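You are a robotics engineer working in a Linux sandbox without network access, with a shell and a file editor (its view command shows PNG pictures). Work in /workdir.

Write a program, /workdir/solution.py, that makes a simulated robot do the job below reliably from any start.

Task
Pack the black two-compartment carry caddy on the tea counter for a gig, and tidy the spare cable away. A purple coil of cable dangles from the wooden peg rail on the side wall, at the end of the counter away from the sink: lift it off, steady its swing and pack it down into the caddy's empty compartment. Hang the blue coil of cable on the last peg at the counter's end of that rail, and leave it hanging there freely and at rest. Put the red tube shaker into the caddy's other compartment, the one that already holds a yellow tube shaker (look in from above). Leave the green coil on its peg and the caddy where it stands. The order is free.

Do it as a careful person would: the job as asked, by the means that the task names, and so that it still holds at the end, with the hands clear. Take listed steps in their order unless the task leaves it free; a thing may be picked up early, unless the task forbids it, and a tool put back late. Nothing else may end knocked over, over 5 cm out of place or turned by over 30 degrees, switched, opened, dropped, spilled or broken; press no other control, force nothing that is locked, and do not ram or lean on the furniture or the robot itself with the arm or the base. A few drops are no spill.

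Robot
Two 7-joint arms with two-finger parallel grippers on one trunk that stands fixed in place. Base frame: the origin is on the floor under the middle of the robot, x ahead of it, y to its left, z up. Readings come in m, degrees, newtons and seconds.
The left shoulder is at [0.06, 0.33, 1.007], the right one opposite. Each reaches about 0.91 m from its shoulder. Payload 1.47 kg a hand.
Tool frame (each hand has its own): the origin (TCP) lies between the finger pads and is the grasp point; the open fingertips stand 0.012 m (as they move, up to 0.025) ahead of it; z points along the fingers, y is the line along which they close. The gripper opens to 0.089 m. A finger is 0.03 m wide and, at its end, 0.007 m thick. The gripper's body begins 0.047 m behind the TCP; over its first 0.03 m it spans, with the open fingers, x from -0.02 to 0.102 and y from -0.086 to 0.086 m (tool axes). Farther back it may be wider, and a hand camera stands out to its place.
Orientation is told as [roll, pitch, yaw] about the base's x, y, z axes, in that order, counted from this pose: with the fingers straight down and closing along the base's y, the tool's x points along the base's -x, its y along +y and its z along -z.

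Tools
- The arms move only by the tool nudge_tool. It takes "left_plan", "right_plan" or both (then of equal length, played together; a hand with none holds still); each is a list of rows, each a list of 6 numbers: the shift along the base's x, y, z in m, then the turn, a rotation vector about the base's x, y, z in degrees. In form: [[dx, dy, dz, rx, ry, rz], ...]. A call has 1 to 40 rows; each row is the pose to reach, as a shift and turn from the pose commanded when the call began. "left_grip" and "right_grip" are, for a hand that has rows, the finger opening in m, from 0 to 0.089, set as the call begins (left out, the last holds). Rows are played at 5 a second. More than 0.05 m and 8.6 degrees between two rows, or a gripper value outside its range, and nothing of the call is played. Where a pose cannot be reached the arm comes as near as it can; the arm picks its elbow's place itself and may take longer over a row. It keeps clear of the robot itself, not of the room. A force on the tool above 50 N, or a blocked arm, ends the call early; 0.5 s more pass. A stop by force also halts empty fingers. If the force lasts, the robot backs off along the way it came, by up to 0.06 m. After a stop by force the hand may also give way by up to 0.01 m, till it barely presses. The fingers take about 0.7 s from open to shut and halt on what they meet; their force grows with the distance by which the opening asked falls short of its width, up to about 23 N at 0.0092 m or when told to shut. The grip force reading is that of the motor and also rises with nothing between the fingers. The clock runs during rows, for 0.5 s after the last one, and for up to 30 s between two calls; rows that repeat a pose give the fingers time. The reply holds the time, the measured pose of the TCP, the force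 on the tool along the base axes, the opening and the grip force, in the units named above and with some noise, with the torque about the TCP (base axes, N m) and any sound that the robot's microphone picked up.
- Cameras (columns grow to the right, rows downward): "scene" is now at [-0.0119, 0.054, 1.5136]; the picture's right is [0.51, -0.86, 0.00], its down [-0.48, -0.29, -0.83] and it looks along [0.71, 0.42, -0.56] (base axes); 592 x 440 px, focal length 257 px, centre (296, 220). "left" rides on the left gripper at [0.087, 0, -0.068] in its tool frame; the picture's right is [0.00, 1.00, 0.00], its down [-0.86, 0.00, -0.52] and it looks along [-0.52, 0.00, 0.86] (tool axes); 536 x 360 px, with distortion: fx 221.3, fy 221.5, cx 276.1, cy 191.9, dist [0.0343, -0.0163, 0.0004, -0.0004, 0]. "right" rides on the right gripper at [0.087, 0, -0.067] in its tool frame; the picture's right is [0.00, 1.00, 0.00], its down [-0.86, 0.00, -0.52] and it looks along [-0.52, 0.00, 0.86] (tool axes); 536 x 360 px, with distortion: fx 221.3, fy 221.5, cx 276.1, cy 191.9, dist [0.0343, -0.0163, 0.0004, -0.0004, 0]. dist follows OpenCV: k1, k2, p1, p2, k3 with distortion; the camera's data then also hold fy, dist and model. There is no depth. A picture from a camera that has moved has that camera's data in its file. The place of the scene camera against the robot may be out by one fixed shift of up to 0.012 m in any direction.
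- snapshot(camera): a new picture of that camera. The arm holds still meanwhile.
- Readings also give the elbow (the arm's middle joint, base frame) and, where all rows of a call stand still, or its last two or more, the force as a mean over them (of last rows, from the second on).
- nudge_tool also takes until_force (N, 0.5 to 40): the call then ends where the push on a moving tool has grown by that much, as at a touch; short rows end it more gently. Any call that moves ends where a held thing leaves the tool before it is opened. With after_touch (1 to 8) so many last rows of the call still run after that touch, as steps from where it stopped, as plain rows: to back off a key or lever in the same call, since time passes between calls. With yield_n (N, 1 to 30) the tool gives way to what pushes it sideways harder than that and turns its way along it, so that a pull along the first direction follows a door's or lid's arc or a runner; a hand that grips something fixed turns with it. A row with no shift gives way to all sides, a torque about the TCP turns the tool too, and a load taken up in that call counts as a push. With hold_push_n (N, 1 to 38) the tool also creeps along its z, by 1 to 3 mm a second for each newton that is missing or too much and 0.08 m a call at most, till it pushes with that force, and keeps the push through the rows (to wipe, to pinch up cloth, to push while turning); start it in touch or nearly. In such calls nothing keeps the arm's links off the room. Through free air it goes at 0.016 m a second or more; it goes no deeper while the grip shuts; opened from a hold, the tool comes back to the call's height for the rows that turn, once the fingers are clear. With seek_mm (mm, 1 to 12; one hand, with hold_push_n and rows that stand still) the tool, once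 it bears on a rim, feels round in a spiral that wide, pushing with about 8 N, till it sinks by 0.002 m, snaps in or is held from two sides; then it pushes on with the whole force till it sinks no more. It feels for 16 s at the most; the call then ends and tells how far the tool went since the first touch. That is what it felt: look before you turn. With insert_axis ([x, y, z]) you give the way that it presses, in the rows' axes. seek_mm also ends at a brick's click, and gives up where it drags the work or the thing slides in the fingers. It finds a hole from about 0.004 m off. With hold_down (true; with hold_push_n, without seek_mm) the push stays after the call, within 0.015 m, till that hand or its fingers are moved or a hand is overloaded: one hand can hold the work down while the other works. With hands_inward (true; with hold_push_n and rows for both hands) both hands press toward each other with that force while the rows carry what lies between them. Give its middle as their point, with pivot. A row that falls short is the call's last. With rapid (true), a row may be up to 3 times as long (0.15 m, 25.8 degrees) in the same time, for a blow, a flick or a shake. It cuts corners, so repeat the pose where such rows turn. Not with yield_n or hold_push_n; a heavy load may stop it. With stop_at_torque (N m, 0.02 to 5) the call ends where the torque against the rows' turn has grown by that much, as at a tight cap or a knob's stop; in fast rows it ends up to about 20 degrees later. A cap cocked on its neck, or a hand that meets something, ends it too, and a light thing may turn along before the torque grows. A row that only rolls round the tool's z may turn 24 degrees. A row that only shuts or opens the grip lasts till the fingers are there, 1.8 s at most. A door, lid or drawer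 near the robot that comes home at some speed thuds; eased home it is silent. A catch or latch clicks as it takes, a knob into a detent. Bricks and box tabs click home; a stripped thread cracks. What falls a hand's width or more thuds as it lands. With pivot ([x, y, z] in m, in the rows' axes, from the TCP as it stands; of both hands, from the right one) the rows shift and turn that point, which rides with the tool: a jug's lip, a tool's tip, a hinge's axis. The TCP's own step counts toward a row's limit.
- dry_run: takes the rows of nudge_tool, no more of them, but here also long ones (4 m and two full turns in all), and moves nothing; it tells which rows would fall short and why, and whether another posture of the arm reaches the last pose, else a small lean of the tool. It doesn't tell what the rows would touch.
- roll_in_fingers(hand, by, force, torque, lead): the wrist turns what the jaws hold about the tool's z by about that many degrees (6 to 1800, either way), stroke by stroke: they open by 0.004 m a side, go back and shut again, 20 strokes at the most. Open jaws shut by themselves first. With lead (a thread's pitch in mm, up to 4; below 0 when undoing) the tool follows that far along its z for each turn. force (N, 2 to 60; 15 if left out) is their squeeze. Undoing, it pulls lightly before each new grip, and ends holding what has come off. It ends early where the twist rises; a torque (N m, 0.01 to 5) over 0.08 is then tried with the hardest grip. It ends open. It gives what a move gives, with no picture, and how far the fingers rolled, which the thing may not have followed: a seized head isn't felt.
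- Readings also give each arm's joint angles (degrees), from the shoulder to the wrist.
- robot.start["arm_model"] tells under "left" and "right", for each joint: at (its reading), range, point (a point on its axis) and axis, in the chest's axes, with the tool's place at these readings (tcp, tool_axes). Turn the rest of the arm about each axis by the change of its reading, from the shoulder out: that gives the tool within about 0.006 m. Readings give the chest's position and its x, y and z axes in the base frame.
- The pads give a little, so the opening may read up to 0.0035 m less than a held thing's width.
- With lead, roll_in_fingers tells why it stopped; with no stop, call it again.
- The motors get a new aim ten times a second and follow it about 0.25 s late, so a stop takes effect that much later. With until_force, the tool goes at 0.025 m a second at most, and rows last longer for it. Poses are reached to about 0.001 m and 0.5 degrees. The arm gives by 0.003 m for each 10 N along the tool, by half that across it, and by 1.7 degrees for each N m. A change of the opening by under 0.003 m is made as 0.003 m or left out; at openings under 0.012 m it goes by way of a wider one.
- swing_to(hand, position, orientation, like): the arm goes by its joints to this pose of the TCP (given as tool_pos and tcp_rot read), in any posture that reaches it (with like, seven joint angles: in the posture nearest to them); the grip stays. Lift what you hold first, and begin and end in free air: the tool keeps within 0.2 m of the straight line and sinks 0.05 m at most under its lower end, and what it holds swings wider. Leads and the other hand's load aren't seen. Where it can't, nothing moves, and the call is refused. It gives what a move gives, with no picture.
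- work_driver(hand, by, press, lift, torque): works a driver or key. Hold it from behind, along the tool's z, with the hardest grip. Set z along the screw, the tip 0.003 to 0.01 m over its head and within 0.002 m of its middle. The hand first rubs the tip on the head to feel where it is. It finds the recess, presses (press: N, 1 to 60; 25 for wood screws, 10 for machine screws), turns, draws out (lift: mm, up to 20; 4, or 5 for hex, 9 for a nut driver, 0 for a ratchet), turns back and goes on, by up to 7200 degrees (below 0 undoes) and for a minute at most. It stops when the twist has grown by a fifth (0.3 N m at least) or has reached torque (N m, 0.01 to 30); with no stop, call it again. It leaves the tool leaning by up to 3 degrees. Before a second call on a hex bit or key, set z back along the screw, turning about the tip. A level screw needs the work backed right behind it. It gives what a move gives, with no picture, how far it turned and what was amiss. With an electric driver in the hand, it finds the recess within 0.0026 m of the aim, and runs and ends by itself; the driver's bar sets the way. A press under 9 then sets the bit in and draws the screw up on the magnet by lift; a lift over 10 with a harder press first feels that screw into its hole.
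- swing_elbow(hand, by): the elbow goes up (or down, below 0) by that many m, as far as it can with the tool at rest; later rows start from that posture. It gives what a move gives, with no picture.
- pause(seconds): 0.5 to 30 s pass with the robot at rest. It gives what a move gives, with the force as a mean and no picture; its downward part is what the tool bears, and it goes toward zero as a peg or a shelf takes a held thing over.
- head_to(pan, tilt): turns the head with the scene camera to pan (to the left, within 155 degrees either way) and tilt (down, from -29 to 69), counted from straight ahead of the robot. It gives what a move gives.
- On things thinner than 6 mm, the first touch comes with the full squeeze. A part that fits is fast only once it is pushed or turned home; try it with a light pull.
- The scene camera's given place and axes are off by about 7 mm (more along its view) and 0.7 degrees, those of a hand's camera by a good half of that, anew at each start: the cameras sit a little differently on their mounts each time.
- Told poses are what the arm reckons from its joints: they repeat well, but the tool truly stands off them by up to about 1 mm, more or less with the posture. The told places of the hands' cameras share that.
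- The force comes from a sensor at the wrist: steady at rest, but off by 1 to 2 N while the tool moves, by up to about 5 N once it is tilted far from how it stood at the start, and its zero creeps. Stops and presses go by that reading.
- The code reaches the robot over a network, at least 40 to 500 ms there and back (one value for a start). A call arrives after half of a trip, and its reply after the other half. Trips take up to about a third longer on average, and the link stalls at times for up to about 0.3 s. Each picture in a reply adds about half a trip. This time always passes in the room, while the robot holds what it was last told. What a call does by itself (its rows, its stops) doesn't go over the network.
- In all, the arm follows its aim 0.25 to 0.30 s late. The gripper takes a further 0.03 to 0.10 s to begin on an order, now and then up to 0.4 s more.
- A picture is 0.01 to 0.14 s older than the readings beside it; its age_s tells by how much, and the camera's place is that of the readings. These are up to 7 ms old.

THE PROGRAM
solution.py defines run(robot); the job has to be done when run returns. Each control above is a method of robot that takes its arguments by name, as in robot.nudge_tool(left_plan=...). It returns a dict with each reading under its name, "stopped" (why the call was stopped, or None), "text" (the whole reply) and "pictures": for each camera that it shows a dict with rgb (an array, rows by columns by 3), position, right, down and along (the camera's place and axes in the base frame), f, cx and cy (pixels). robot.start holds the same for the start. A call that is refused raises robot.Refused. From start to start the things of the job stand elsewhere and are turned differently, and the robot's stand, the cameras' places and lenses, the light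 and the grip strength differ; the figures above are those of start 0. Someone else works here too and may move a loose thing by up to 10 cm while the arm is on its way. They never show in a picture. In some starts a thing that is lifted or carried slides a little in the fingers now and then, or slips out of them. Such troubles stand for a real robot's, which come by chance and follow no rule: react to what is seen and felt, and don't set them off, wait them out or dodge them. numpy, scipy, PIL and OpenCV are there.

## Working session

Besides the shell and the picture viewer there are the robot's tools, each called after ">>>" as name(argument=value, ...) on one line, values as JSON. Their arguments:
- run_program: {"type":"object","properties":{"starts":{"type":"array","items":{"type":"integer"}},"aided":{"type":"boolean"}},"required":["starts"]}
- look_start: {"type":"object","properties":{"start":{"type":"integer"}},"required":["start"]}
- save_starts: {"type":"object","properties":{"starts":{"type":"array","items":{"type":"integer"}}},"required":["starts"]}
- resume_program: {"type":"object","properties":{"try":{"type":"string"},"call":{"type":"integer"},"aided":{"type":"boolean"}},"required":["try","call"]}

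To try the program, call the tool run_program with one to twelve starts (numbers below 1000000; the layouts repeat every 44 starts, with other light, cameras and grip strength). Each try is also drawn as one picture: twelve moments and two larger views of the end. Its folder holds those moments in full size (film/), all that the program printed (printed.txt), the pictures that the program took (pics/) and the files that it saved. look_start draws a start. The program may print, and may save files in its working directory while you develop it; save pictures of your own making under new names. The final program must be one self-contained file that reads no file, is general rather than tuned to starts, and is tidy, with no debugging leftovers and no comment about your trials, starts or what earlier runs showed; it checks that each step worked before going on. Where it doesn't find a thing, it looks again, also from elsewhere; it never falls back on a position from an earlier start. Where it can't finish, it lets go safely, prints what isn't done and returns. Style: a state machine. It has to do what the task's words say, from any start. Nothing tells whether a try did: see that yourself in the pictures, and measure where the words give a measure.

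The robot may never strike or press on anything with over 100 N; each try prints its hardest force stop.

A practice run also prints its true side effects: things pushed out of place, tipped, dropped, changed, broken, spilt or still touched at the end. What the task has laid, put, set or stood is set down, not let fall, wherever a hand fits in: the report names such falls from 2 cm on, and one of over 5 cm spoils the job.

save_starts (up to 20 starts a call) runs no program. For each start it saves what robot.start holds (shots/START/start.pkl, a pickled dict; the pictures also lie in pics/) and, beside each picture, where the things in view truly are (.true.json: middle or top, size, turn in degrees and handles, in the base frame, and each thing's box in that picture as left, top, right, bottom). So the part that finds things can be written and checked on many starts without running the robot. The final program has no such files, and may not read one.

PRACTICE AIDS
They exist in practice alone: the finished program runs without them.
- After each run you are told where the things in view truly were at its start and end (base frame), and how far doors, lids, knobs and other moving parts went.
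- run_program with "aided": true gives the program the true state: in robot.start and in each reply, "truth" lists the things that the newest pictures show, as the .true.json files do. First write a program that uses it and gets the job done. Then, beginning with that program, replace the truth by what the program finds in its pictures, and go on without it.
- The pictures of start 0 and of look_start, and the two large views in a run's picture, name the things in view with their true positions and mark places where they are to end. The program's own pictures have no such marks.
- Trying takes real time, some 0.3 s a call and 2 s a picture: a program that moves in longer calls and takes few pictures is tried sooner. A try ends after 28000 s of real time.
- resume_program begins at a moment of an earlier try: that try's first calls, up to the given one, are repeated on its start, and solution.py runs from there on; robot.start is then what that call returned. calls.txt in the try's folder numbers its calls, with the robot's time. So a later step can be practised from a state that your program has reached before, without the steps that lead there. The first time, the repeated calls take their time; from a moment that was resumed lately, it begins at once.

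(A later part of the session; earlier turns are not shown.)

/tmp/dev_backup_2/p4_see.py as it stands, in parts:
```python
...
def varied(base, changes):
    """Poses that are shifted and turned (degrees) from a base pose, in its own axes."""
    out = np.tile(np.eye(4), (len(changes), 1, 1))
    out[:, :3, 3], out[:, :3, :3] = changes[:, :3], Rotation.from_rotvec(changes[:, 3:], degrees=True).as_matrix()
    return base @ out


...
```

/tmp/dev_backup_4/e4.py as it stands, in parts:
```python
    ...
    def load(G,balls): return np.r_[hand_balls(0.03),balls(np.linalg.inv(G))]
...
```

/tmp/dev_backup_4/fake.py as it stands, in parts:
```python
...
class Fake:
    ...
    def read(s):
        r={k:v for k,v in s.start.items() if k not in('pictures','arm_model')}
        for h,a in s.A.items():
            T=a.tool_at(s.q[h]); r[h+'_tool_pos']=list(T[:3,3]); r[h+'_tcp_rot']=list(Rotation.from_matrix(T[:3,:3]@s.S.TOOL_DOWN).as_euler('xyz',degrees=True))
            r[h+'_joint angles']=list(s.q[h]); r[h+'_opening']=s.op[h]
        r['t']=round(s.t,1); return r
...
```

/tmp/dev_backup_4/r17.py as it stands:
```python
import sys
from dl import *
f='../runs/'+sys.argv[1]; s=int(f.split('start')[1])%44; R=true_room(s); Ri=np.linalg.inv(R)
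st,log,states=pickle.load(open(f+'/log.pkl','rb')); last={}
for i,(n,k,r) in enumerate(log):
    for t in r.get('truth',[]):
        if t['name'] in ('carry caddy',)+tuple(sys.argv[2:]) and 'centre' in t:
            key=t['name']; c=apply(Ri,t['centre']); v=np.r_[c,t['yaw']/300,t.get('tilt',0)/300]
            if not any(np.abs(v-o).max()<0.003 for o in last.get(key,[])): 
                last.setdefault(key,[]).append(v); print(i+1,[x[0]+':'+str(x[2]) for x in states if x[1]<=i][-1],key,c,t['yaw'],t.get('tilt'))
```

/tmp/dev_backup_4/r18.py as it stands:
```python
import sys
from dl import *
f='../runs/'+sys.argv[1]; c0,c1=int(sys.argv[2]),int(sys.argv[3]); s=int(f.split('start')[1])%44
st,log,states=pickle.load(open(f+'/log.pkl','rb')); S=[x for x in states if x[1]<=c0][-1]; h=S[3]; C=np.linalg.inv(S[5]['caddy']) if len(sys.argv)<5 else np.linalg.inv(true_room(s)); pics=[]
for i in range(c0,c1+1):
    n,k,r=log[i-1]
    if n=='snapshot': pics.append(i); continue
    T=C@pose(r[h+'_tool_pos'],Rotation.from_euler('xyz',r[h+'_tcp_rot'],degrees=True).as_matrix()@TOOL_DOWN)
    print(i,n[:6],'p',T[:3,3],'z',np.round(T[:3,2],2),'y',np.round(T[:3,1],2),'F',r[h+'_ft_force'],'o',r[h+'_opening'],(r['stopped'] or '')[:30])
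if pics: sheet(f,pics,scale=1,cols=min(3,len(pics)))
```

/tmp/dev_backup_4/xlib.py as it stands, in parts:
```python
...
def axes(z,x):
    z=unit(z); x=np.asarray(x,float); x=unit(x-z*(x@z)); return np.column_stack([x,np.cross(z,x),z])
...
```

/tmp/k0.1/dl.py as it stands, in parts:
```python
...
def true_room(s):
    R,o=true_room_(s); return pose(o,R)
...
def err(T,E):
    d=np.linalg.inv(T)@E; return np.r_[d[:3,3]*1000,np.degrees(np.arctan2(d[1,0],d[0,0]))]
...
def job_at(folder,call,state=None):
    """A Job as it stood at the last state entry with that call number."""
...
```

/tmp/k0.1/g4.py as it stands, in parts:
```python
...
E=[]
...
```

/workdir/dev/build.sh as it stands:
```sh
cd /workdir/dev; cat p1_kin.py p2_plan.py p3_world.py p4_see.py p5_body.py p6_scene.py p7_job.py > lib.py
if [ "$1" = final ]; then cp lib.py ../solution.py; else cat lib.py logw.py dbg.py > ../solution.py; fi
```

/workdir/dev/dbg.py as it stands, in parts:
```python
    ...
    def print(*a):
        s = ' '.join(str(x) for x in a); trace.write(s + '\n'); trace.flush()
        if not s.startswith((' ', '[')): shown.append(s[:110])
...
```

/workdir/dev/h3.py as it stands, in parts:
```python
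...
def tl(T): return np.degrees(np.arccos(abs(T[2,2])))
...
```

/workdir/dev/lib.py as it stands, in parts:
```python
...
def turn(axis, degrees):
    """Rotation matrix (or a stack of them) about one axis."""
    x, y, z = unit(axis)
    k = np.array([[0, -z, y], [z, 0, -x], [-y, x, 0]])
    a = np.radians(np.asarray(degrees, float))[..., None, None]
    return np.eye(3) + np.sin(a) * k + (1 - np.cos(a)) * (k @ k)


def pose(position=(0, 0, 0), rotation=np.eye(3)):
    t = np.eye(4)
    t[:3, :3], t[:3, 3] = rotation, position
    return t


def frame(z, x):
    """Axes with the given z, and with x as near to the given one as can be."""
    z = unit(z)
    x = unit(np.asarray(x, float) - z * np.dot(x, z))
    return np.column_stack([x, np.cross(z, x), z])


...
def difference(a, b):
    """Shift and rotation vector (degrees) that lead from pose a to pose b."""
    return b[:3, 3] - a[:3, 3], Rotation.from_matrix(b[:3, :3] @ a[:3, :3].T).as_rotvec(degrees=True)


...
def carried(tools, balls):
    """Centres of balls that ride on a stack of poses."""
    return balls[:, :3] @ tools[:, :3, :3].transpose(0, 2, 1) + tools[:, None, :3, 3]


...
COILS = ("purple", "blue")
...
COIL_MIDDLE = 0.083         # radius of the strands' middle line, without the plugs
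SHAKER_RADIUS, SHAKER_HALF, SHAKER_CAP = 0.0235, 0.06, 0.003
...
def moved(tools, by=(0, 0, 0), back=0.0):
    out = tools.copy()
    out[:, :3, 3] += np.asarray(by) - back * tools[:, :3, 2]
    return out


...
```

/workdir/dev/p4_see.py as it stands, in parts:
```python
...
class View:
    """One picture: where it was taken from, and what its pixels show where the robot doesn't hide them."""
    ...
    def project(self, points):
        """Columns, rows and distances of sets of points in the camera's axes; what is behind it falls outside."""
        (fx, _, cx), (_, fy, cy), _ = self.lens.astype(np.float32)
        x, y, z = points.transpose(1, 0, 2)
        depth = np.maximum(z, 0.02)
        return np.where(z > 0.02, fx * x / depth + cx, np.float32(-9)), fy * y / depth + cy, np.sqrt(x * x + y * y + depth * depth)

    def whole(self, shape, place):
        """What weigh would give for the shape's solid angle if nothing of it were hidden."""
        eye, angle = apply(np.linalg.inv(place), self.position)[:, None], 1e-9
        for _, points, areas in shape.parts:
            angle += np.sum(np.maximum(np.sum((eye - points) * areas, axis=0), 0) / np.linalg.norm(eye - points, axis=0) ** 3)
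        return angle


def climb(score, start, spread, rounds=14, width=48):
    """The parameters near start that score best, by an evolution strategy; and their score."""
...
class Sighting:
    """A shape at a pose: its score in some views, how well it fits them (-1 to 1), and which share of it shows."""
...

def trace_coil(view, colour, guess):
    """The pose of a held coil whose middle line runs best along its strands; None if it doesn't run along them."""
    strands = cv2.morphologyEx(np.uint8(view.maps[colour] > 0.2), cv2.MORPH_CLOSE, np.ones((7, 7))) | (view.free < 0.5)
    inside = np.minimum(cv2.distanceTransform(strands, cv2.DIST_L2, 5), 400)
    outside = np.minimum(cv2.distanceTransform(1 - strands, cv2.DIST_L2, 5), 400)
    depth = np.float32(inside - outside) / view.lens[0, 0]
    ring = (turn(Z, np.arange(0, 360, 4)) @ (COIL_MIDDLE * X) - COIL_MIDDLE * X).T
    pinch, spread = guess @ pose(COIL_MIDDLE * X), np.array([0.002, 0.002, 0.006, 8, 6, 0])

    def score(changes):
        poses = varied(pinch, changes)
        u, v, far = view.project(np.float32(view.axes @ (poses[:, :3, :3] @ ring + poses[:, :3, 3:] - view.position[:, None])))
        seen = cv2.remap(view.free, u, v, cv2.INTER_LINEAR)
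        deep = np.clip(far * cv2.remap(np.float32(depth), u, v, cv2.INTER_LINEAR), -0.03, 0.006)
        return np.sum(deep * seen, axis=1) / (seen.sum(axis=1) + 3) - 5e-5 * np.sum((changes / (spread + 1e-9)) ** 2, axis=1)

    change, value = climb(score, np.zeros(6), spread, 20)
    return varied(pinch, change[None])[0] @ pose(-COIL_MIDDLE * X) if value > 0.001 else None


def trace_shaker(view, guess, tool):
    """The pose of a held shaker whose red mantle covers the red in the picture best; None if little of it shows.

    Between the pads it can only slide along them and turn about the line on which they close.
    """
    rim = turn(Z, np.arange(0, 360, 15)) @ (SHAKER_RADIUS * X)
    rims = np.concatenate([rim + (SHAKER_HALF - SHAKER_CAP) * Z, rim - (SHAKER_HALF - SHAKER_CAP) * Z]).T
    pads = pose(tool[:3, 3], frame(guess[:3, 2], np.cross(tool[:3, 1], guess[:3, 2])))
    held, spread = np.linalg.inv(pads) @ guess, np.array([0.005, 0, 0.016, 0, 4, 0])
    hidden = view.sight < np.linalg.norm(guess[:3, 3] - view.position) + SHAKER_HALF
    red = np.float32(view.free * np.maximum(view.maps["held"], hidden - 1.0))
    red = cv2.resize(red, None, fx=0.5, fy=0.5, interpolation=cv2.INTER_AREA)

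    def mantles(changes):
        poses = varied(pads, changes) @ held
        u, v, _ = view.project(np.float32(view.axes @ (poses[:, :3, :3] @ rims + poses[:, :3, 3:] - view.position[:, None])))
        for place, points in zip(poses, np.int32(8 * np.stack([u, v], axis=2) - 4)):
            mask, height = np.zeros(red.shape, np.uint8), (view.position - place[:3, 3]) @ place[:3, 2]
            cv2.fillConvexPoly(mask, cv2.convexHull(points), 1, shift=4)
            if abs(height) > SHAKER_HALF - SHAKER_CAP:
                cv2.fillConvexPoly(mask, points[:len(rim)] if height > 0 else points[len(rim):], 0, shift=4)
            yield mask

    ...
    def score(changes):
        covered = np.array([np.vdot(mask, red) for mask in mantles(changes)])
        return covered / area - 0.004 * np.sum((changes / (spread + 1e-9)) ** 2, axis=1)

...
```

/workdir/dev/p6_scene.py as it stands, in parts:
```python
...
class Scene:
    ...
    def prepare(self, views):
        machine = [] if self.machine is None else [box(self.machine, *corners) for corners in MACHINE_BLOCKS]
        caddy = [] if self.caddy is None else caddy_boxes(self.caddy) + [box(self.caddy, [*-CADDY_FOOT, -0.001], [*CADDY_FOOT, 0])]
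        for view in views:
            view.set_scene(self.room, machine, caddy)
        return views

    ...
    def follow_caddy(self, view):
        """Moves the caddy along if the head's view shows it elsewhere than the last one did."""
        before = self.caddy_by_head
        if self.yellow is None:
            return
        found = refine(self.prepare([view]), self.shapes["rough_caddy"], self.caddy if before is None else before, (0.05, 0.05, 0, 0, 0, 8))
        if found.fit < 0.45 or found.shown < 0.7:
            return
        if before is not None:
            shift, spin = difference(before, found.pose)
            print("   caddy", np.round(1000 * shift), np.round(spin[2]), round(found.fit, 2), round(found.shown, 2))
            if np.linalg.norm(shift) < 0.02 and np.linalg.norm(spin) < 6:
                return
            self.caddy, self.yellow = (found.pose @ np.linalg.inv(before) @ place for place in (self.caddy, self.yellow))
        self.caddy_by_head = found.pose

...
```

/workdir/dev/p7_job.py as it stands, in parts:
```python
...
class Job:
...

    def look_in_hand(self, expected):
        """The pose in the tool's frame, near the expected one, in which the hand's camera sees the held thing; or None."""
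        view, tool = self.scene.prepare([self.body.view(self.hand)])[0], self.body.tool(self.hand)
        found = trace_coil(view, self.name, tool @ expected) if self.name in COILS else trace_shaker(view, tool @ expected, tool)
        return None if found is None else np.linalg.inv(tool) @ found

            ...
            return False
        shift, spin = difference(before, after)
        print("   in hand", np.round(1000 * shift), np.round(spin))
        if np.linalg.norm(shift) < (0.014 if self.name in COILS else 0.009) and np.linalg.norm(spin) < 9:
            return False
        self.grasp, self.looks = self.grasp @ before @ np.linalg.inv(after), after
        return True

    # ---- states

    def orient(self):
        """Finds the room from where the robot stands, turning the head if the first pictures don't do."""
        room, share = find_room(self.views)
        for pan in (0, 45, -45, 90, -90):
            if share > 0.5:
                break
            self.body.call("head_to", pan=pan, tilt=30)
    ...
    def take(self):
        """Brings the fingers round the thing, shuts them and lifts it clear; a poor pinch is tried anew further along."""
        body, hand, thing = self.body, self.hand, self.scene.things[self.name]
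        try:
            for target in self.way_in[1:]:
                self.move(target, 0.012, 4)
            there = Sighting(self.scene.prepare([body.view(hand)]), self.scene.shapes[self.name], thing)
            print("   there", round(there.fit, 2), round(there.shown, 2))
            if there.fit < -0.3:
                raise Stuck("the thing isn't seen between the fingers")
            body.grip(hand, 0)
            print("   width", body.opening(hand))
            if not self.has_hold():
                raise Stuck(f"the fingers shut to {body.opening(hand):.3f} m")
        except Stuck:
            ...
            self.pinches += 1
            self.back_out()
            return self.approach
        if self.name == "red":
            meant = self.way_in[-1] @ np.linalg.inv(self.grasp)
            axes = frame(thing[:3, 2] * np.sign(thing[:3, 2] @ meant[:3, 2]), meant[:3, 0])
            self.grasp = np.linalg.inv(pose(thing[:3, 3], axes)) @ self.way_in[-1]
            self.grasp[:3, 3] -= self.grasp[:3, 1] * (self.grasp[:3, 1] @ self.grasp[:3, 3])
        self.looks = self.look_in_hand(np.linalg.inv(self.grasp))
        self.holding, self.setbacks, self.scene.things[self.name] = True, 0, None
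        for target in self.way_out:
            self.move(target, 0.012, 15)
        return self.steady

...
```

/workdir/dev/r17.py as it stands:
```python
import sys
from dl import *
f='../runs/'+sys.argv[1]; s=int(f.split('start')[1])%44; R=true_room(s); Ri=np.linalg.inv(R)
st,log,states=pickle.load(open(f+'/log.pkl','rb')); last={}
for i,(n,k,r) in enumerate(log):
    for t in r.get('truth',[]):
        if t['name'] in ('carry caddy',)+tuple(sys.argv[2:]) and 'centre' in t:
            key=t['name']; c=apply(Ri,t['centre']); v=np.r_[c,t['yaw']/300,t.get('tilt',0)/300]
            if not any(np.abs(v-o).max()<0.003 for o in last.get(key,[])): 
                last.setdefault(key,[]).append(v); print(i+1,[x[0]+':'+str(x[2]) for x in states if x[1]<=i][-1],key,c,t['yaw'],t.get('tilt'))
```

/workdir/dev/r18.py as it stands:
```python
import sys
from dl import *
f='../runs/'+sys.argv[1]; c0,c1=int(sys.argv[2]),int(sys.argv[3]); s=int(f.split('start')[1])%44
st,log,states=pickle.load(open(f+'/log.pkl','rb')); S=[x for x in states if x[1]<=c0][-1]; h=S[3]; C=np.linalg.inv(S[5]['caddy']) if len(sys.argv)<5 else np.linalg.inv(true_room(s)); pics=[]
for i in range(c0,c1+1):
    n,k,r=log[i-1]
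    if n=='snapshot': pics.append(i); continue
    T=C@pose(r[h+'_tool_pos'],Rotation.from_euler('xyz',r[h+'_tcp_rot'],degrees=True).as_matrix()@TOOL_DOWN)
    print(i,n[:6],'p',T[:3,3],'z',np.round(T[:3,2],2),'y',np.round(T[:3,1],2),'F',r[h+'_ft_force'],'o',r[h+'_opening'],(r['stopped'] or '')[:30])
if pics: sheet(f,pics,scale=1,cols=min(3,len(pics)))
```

View /workdir/runs/021_start144/film.png

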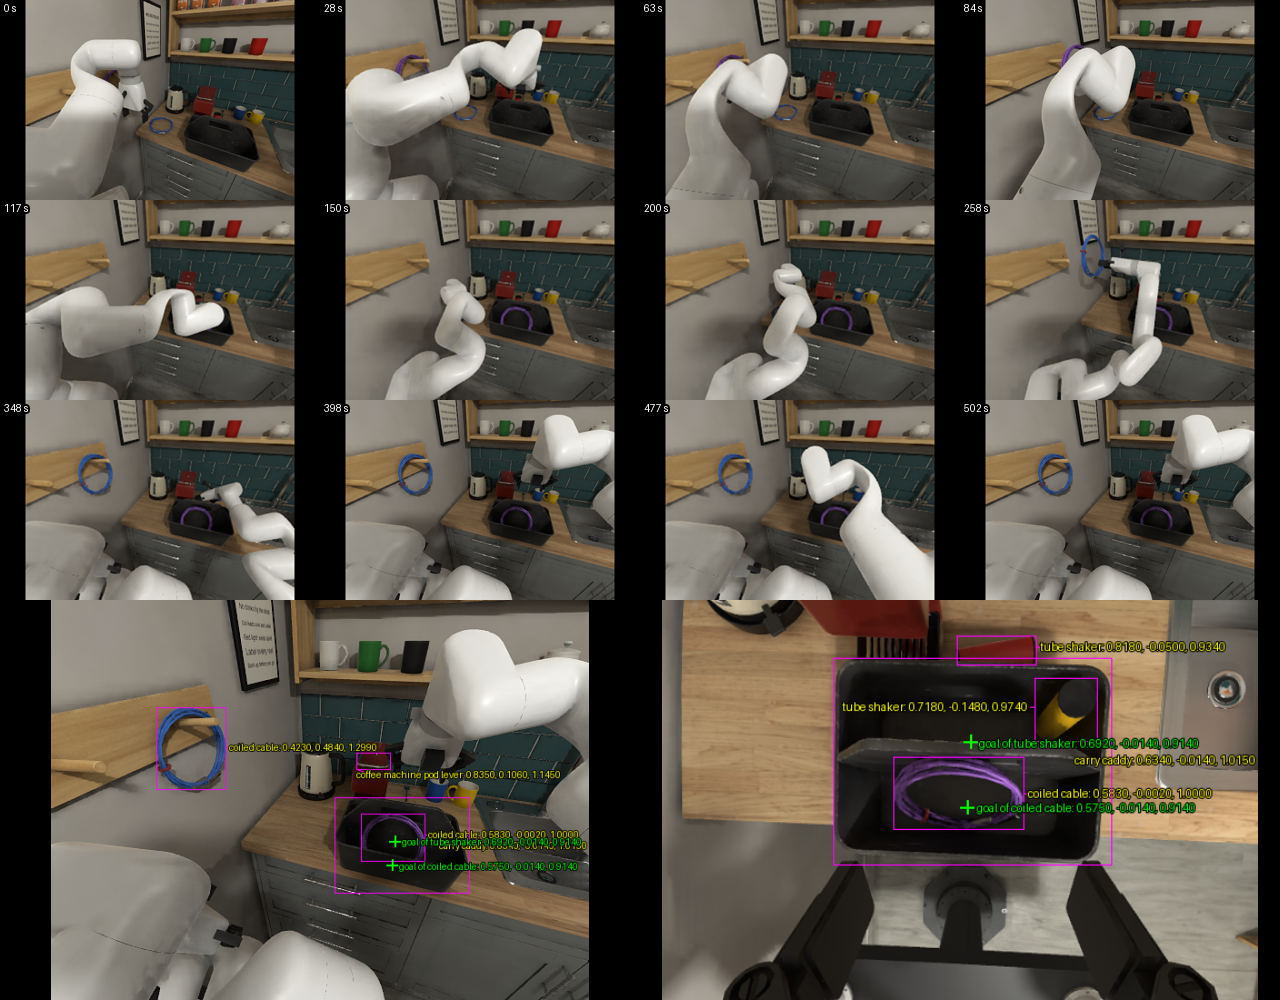

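```bash
cd /workdir/dev; python r18.py ../runs/021_start144 110 123 room 2>&1 | cut -c1-200; python r17.py 021_start144 'tube shaker' 2>&1 | tail -14 | cut -c1-200
```

```text
111 nudge_ p [ 0.392 -0.483  1.053] z [ 0.41  0.7  -0.59] y [ 0.86 -0.51 -0.  ] F [0.4, -0.5, -0.6] o 0.0681 
112 nudge_ p [ 0.406 -0.459  1.032] z [ 0.4   0.7  -0.59] y [ 0.87 -0.5  -0.  ] F [0.5, -1.0, -0.7] o 0.0681 
114 nudge_ p [ 0.406 -0.459  1.032] z [ 0.4   0.7  -0.59] y [ 0.87 -0.5  -0.  ] F [0.7, -0.8, -0.6] o 0.0468 
116 nudge_ p [ 0.407 -0.46   1.047] z [ 0.4   0.7  -0.59] y [ 0.87 -0.5  -0.  ] F [0.4, -0.7, -1.5] o 0.0468 
117 nudge_ p [ 0.394 -0.479  1.103] z [ 0.4   0.7  -0.59] y [ 0.87 -0.5  -0.  ] F [0.3, -0.4, -1.8] o 0.0468 
118 pause p [ 0.394 -0.479  1.103] z [ 0.4   0.7  -0.59] y [ 0.87 -0.5  -0.  ] F [0.5, -0.3, -1.6] o 0.0468 
121 nudge_ p [ 0.39  -0.519  1.124] z [ 0.62  0.56 -0.55] y [ 0.61 -0.79 -0.12] F [0.6, 0.1, -0.1] o 0.0 stopped in row 7 (right hand):
122 pause p [ 0.39  -0.519  1.124] z [ 0.62  0.56 -0.55] y [ 0.61 -0.79 -0.12] F [0.7, 0.0, -0.2] o 0.0 
1 survey:None tube shaker [ 0.41  -0.454  0.97 ] 94.0 0
3 survey:None carry caddy [ 0.213 -0.469  1.015] 90.0 0
7 survey:None tube shaker [ 0.297 -0.603  0.974] 0.0 0
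116 take:red tube shaker [ 0.41  -0.455  0.984] 94.0 0
117 take:red tube shaker [ 0.397 -0.473  1.041] 94.0 0
121 carry:red tube shaker [ 0.394 -0.495  0.939] 169.0 86
122 recover:red tube shaker [ 0.398 -0.505  0.934] -169.0 90
```

View /tmp/m.png

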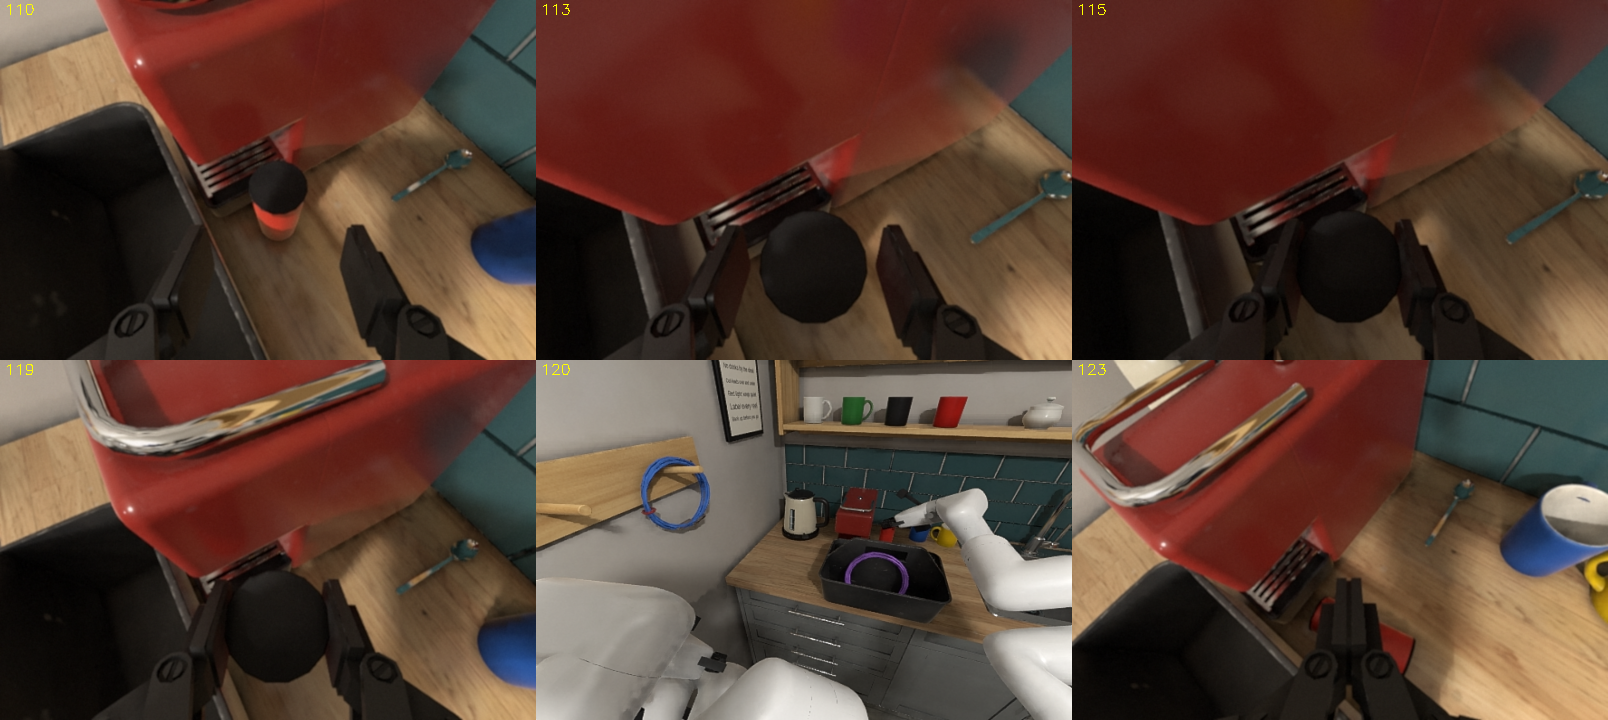

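```bash
cd /workdir/dev; python r18.py ../runs/021_start146 16 30 room 2>&1 | cut -c1-200; python r17.py 021_start146 'coiled cable' 2>&1 | head -14 | cut -c1-200; python - <<'E'
from dl import *
J,log=job_at('../runs/021_start146',17,'take'); R=true_room(14)
print(err(R,J.scene.room), (np.linalg.inv(R)@J.scene.things['purple'])[:3,3]); print([(np.linalg.inv(R)@w)[:3,3] for w in [*J.way_in,*J.way_out]])
print(log[21][2]['text'][:600])
E
```

```text
16 nudge_ p [ 0.095 -0.033  1.318] z [-0.12  0.86 -0.49] y [-0.97  0.01  0.25] F [-2.6, 0.5, 1.3] o 0.052 
18 nudge_ p [0.084 0.044 1.274] z [-0.13  0.86 -0.49] y [-0.97  0.01  0.26] F [-2.6, 0.9, 1.0] o 0.052 
20 nudge_ p [0.081 0.044 1.277] z [-0.12  0.87 -0.49] y [-0.97  0.01  0.26] F [-8.2, 0.7, 4.8] o 0.0292 
22 nudge_ p [0.087 0.033 1.293] z [-0.12  0.86 -0.5 ] y [-0.97  0.01  0.26] F [-3.3, -2.1, -3.8] o 0.0292 stopped in row 5 (left hand): 
23 pause p [0.087 0.034 1.292] z [-0.13  0.86 -0.49] y [-0.97  0.01  0.26] F [-3.3, -2.7, -4.8] o 0.0292 
24 pause p [0.087 0.034 1.292] z [-0.13  0.86 -0.49] y [-0.97  0.01  0.26] F [-3.3, -2.3, -4.7] o 0.0292 
27 swing_ p [0.086 0.034 1.292] z [-0.12  0.86 -0.49] y [-0.97  0.01  0.26] F [-2.3, -2.4, -4.8] o 0.0292 
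28 nudge_ p [ 0.046 -0.278  1.374] z [ 0.77  0.41 -0.49] y [-0.59  0.75 -0.3 ] F [-0.7, 0.4, -2.8] o 0.0292 
29 nudge_ p [ 0.153 -0.469  1.203] z [ 0.73 -0.26 -0.63] y [-0.11  0.87 -0.48] F [1.0, -0.2, -4.2] o 0.0292 
1 survey:None coiled cable [0.    0.041 1.297] 0.0 89
1 survey:None coiled cable [ 0.21  -0.09   0.921] 180.0 0
3 survey:None carry caddy [ 0.213 -0.4    1.015] 90.0 0
22 take:purple coiled cable [0.008 0.031 1.313] 1.0 89
27 carry:purple coiled cable [0.007 0.032 1.312] 0.0 89
28 carry:purple coiled cable [-0.003 -0.218  1.349] -50.0 89
29 carry:purple coiled cable [ 0.142 -0.399  1.163] -62.0 75
31 lower:purple coiled cable [ 0.143 -0.397  1.041] -62.0 75
32 lower:purple coiled cable [ 0.143 -0.397  1.006] -61.0 74
33 release:purple coiled cable [ 0.162 -0.394  0.998] -42.0 62
48 take:blue coiled cable [ 0.21  -0.087  0.922] -177.0 0
50 take:blue coiled cable [ 0.21  -0.086  0.933] -176.0 0
51 take:blue coiled cable [ 0.21  -0.086  0.99 ] -177.0 0
55 carry:blue coiled cable [ 0.091 -0.084  1.112] -177.0 57
[-2.419 -0.539  0.     0.274] [0.001 0.053 1.296]
[array([ 0.095, -0.034,  1.318]), array([0.084, 0.044, 1.274]), array([0.084, 0.032, 1.304]), array([ 0.085, -0.108,  1.329])]
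t: 78.1
left_tool_pos: [0.5071, 0.4882, 1.2927]
left_tcp_rot: [27.7, -56.0, 65.9]
left_ft_force: [-3.3, -2.1, -3.8]
left_torque: [-0.19, -0.46, -0.28]
left_opening: 0.0292
left_grasp_force: 27.4
left_joint angles: [-117.7, -60.0, 61.4, 81.8, 8.9, 84.0, -145.5]
left_elbow: [0.2131, 0.1379, 1.175]
right_tool_pos: [0.3244, -0.5084, 1.1476]
right_tcp_rot: [7.2, 5.8, -25.6]
right_ft_force: [0.0, 0.4, -0.2]
right_torque: [-0.06, -0.01, -0.01]
right_opening: 0.0887
right_grasp_force: 0.1
right_joint angles: [49.1, -50.9, -47.0, 105.9, -27.4, 111.3, -149.9]
right_elbow: [-0.045, -0.5099, 1.22]
left jo
```

View /tmp/m.png

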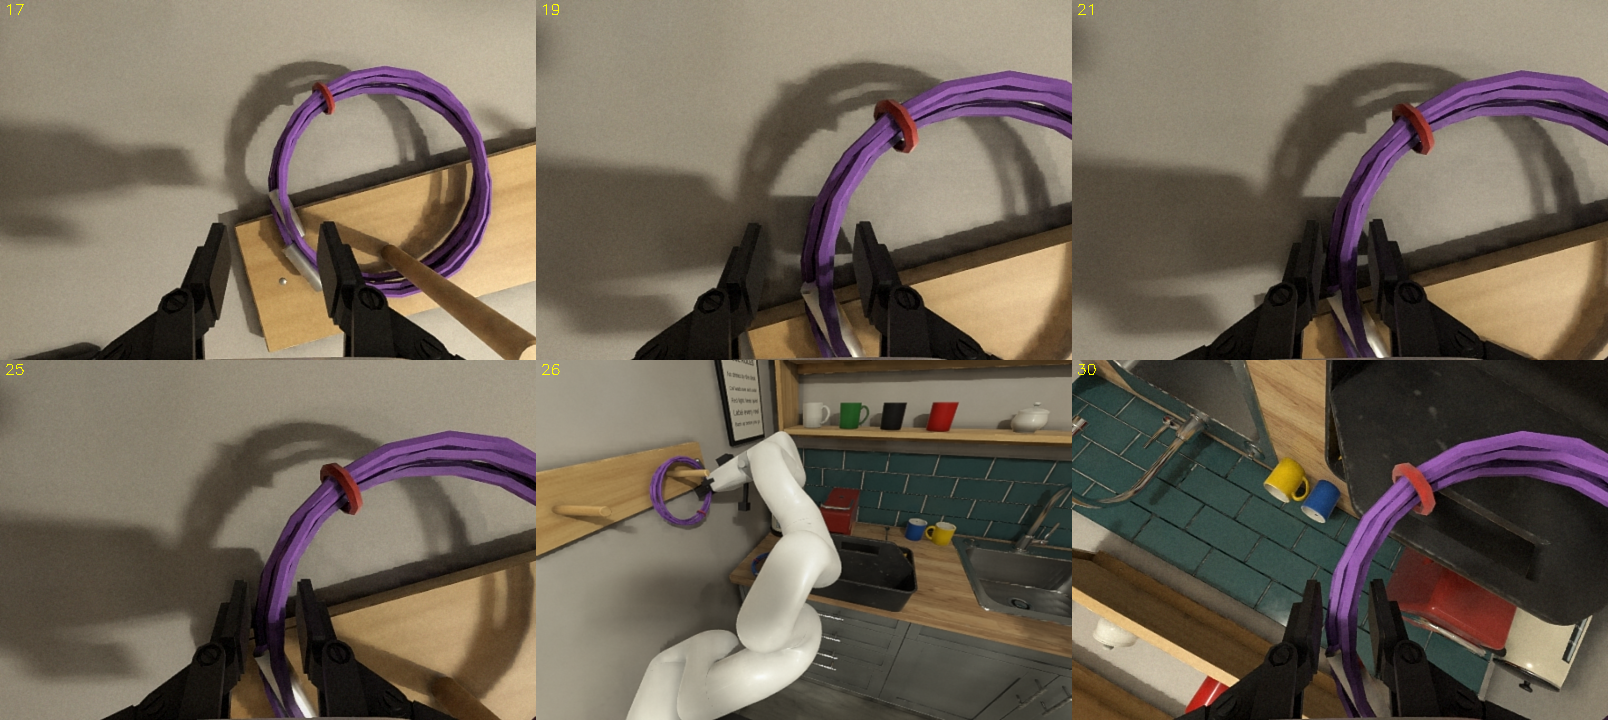

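```bash
cd /workdir/dev; cp -r /workdir/dev /tmp/dev_backup_5 2>/dev/null; python - <<'E'
import re
s=open('p4_see.py').read()
a=s.index('def trace_coil'); b=s.index('def trace_shaker')
s=s[:a]+'''def strain(changes, spread):
    return np.sum((changes / (spread + 1e-9)) ** 2, axis=1)


def strand_fit(view, colour):
    """A function that tells how well the middle lines of coils, each given by its pinch's pose, run in the strands."""
    closing = np.ones((3, 3) if view.camera == "scene" else (7, 7))
    strands = cv2.morphologyEx(np.uint8(view.maps[colour] > 0.2), cv2.MORPH_CLOSE, closing) | (view.free < 0.5)
    inside, outside = (np.minimum(cv2.distanceTransform(mask, cv2.DIST_L2, 5), 400) for mask in (strands, 1 - strands))
    depth = np.float32((inside - outside) / view.lens[0, 0])
    ring = turn(Z, np.arange(0, 360, 4)) @ (COIL_MIDDLE * X) - COIL_MIDDLE * X

    def fit(pinches):
        u, v, far = view.pixels(carried(pinches, ring))
        seen = cv2.remap(view.free, u, v, cv2.INTER_LINEAR)
        deep = np.clip(far * cv2.remap(depth, u, v, cv2.INTER_LINEAR), -0.03, 0.006)
        return np.sum((deep - 0.004) * seen, axis=1) / (seen.sum(axis=1) + 6)

    return fit


def trace_coil(view, colour, guess):
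    """The pose of a held coil whose middle line runs best along its strands; None if it doesn't run along them."""
    fit, pinch = strand_fit(view, colour), guess @ pose(COIL_MIDDLE * X)
    spread = np.array([0.002, 0.002, 0.006, 8, 6, 0])
    change, value = climb(lambda p: fit(varied(pinch, p)) - 5e-5 * strain(p, spread), np.zeros(6), spread, 20)
    return varied(pinch, change[None])[0] @ pose(-COIL_MIDDLE * X) if value > -0.003 else None


def trace_pivot(view, head_view, colour, guess):
    """The pose of a held coil that may have swung far round in the pinch, which the hand's camera alone can't tell.

    The last two parameters shift the coil in the head's picture, to allow for that camera's error.
    """
    fit, head_fit, pinch = strand_fit(view, colour), strand_fit(head_view, colour), guess @ pose(COIL_MIDDLE * X)
    spread = np.array([0.002, 0.002, 0.006, 8, 6, 0, 0.006, 0.006])

    def score(changes):
        pinches = varied(pinch, changes[:, :6])
        return fit(pinches) + head_fit(moved(pinches, changes[:, 6:] @ head_view.axes[:2])) - 1.3e-5 * strain(changes, spread)

    change = max((climb(score, [0, 0, 0, *turns, 0, 0, 0], spread, 20)
                  for turns in ((0, 0), (30, 10), (-30, -10), (30, -15), (-30, 15))), key=lambda found: found[1])[0]
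    return varied(pinch, change[None, :6])[0] @ pose(-COIL_MIDDLE * X)


'''+s[b:]
s=s.replace('''    rims = np.concatenate([rim + (SHAKER_HALF - SHAKER_CAP) * Z, rim - (SHAKER_HALF - SHAKER_CAP) * Z]).T
''','''    rims = np.concatenate([rim + (SHAKER_HALF - SHAKER_CAP) * Z, rim - (SHAKER_HALF - SHAKER_CAP) * Z])
''')
s=s.replace('''        u, v, _ = view.project(np.float32(view.axes @ (poses[:, :3, :3] @ rims + poses[:, :3, 3:] - view.position[:, None])))
''','''        u, v, _ = view.pixels(carried(poses, rims))
''')
s=s.replace("0.004 * np.sum((changes / (spread + 1e-9)) ** 2, axis=1)","0.004 * strain(changes, spread)")
s=s.replace('''    def whole(self, shape, place):''','''    def pixels(self, points):
        """The same for sets of points in the base frame."""
        return self.project(np.float32(self.axes @ (points - self.position).transpose(0, 2, 1)))

    def whole(self, shape, place):''')
open('p4_see.py','w').write(s)
s=open('p7_job.py').read()
a=s.index('    def look_in_hand'); b=s.index('    # ---- states')
s=s[:a]+'''    def hand_view(self):
        return self.scene.prepare([self.body.view(self.hand)])[0]

    def in_hand(self, view, expected):
        """The pose in the tool's frame, near the expected one, in which the hand's view shows the held thing; or None."""
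        tool = self.body.tool(self.hand)
        if self.name in COILS:
            found = trace_coil(view, self.name, tool @ expected)
        else:
            found = trace_shaker(view, tool @ expected, tool)
        return None if found is None else np.linalg.inv(tool) @ found

    def has_slid(self):
        """Looks whether the thing has moved in the fingers, and corrects the grasp if so."""
        view, tool = self.hand_view(), self.body.tool(self.hand)
        if self.name in COILS:
            meant = tool @ np.linalg.inv(self.grasp)
            found = trace_pivot(view, self.body.view("scene"), self.name, meant)
            print("   pivot", np.round(difference(meant, found)[1] @ meant[:3, :3]))
            if np.linalg.norm(difference(meant, found)[1]) > 20:
                self.grasp = np.linalg.inv(found) @ tool
                self.looks = self.in_hand(view, np.linalg.inv(self.grasp))
                return True
        before = np.linalg.inv(self.grasp) if self.looks is None else self.looks
        after = self.in_hand(view, before)
        if after is None:
            print("   in hand: not seen")
            return False
        shift, spin = difference(before, after)
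        print("   in hand", np.round(1000 * shift), np.round(spin))
        if np.linalg.norm(shift) < (0.014 if self.name in COILS else 0.009) and np.linalg.norm(spin) < 9:
            return False
        self.grasp, self.looks = self.grasp @ before @ np.linalg.inv(after), after
        return True

'''+s[b:]
s=s.replace("self.looks = self.look_in_hand(np.linalg.inv(self.grasp))","self.looks = self.in_hand(self.hand_view(), np.linalg.inv(self.grasp))")
s=s.replace("there = Sighting(self.scene.prepare([body.view(hand)]), self.scene.shapes[self.name], thing)","there = Sighting([self.hand_view()], self.scene.shapes[self.name], thing)")
open('p7_job.py','w').write(s)
s=open('p6_scene.py').read()
s=s.replace("if np.linalg.norm(shift) < 0.02 and np.linalg.norm(spin) < 6:","if np.linalg.norm(shift) < 0.013 and np.linalg.norm(spin) < 4.5:")
open('p6_scene.py','w').write(s)
E
sh build.sh; cat > h8.py <<'E'
from dl import *
from h3 import tl
D=pickle.load(open('/tmp/heldh.pkl','rb')); E=[]
for d in D:
    hand=View(d['cam'],d['pic'],d['gains'],d['balls']); head=View('scene',d['head'],d['hg'],d['balls']); g=d['T']@np.linalg.inv(d['G'])
    f=trace_pivot(hand,head,d['name'],g); a=np.linalg.norm(difference(g,f)[1]); E.append(round(a))
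    if a>14: print(d['f'],d['call'],round(a),round(1000*np.linalg.norm((np.linalg.inv(d['T'])@f)[:3,3]-d['true'])),d['tilt'],round(tl(f)))
print(sorted(E))
E
python h8.py; python h3.py | tail -5; python g4.py | tail -1; cat g6.py
```

```text
017_start93 69 17 14 89 83
021_start149 34 35 2 61 65
021_start149 41 34 2 60 64
021_start149 48 31 3 119 60
021_start149 55 34 2 121 55
[1, 1, 2, 2, 2, 2, 3, 3, 3, 3, 3, 3, 3, 3, 4, 4, 4, 4, 4, 4, 4, 4, 4, 4, 4, 4, 4, 4, 5, 5, 5, 5, 5, 5, 5, 5, 5, 5, 6, 6, 6, 6, 6, 6, 6, 6, 7, 7, 7, 8, 8, 10, 17, 31, 34, 34, 35]
295
[[ 7.321  2.613  2.479  0.049]
 [12.252  7.185  6.759  0.067]
 [19.719 10.41   8.494  0.075]
 [34.504 29.891 16.405  0.086]]
129 [1.699 5.413 7.312 9.165]
from dl import *
import glob
# things that moved by themselves: true position changes while the tool is far away
for f in sorted(glob.glob('../runs/01[3-9]*')+glob.glob('../runs/02*')):
    try: st,log,states=pickle.load(open(f+'/log.pkl','rb'))
    except Exception: continue
    s=int(f.split('start')[1])%44; R=np.linalg.inv(true_room(s)); first={}
    for i,r in enumerate([st]+[l[2] for l in log]):
        S=[x for x in states if x[1]<=max(i-1,0)][-1]; taken={x[2] for x in states if x[1]<i and x[0]=='take'}
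        for t in r.get('truth',[]):
            p=apply(R,t['centre']); n=t['name']
            key='caddy' if n=='carry caddy' else 'blue' if n=='coiled cable' and abs(p[2]-0.921)<0.003 else 'red' if n=='tube shaker' and abs(p[2]-0.97)<0.001 else 'yellow' if n=='tube shaker' and abs(p[2]-.974)<0.001 and 'red' not in taken else None
            if key is None or key in taken: continue
            if key in first and np.linalg.norm(first[key]-p)>0.012: print(f[8:],i,S[0],S[2],key,first[key],p); first[key]=p
            first.setdefault(key,p)
```

```bash
cd /workdir/dev; sed -i "s/            p=apply(R,t\['centre'\]); n=t\['name'\]/            if 'centre' not in t: continue\n            p=apply(R,t['centre']); n=t['name']/" g6.py; timeout 560 python g6.py; grep -l "approach: moved" ../runs/0*/trace.txt
```

```text
017_start93 119 approach blue caddy [ 0.225 -0.532  1.015] [ 0.24  -0.482  1.015]
017_start93 119 approach blue yellow [ 0.15  -0.392  0.974] [ 0.143 -0.355  0.974]
017_start93 151 take blue yellow [ 0.143 -0.355  0.974] [ 0.152 -0.387  0.974]
017_start93 151 take blue caddy [ 0.24  -0.482  1.015] [ 0.242 -0.519  1.015]
021_start149 31 lower purple caddy [ 0.247 -0.524  1.015] [ 0.245 -0.542  1.015]
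021_start149 31 lower purple yellow [ 0.115 -0.611  0.974] [ 0.119 -0.64   0.974]
../runs/014_start51/trace.txt
../runs/020_start26/trace.txt
../runs/020_start39/trace.txt
../runs/021_start140/trace.txt
```

```bash
cd /workdir; for r in 021_start140 020_start39; do grep -B6 -A6 "approach: moved" runs/$r/trace.txt | cut -c1-70 | tr '\n' ';'; echo; done; cd dev;  python r17.py 021_start140 'tube shaker' | tail -22
```

```text
   rest [ 0.  0. -0.] True;[choose t=216 call 74] cpu 64 mem 338;[plan t=216 call 74];   plan red left 5.2 0;   detour 1.84 0.15 left left;[approach t=216 call 74];   approach: moved [-23. -25.   0.];[choose t=259 call 80] cpu 97 mem 338;[plan t=259 call 80];   plan red left 3.59 0;   detour 1.84 0.12 left left;[approach t=259 call 80];   approach [-0. -0.  0.];
carry (red): stopped in row 15 (right hand): the held thing left the t;[recover t=356 call 111];[choose t=359 call 114] cpu 147 mem 356;[plan t=359 call 114];   plan red right 0.56 0;[approach t=359 call 114];   approach: moved [61.  2.  0.];[choose t=387 call 117] cpu 165 mem 356;[plan t=387 call 117];   plan red None inf 0;   detour 0.13 1.15 right right;[approach t=387 call 117];   approach [-8.  0.  0.];
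1 survey:None tube shaker [ 0.382 -0.03   0.97 ] -7.0 0
3 survey:None carry caddy [ 0.213 -0.396  1.015] 90.0 0
3 survey:None tube shaker [ 0.297 -0.53   0.974] 0.0 0
87 take:red tube shaker [ 0.385 -0.033  0.97 ] -8.0 0
89 take:red tube shaker [ 0.384 -0.032  0.984] -8.0 1
90 take:red tube shaker [ 0.372 -0.042  1.04 ] -7.0 1
94 carry:red tube shaker [ 0.231 -0.041  1.038] 30.0 1
96 lower:red tube shaker [ 0.231 -0.042  0.993] 30.0 1
97 lower:red tube shaker [ 0.231 -0.041  0.97 ] 30.0 1
98 release:red tube shaker [ 0.232 -0.041  0.97 ] 30.0 0
112 take:red tube shaker [ 0.229 -0.038  0.97 ] 32.0 0
114 take:red tube shaker [ 0.23  -0.038  0.985] 32.0 1
115 take:red tube shaker [ 0.225 -0.039  1.04 ] 31.0 1
119 carry:red tube shaker [ 0.271 -0.226  1.136] 10.0 22
120 carry:red tube shaker [ 0.301 -0.345  1.115] -21.0 12
122 lower:red tube shaker [ 0.3   -0.347  1.054] -20.0 5
123 lower:red tube shaker [ 0.3   -0.346  1.005] -21.0 1
124 lower:red tube shaker [ 0.3   -0.346  0.974] -21.0 0
124 lower:red carry caddy [ 0.216 -0.396  1.015] 89.0 0
124 lower:red tube shaker [ 0.299 -0.531  0.974] -1.0 0
125 release:red tube shaker [ 0.301 -0.345  0.974] -20.0 0
```

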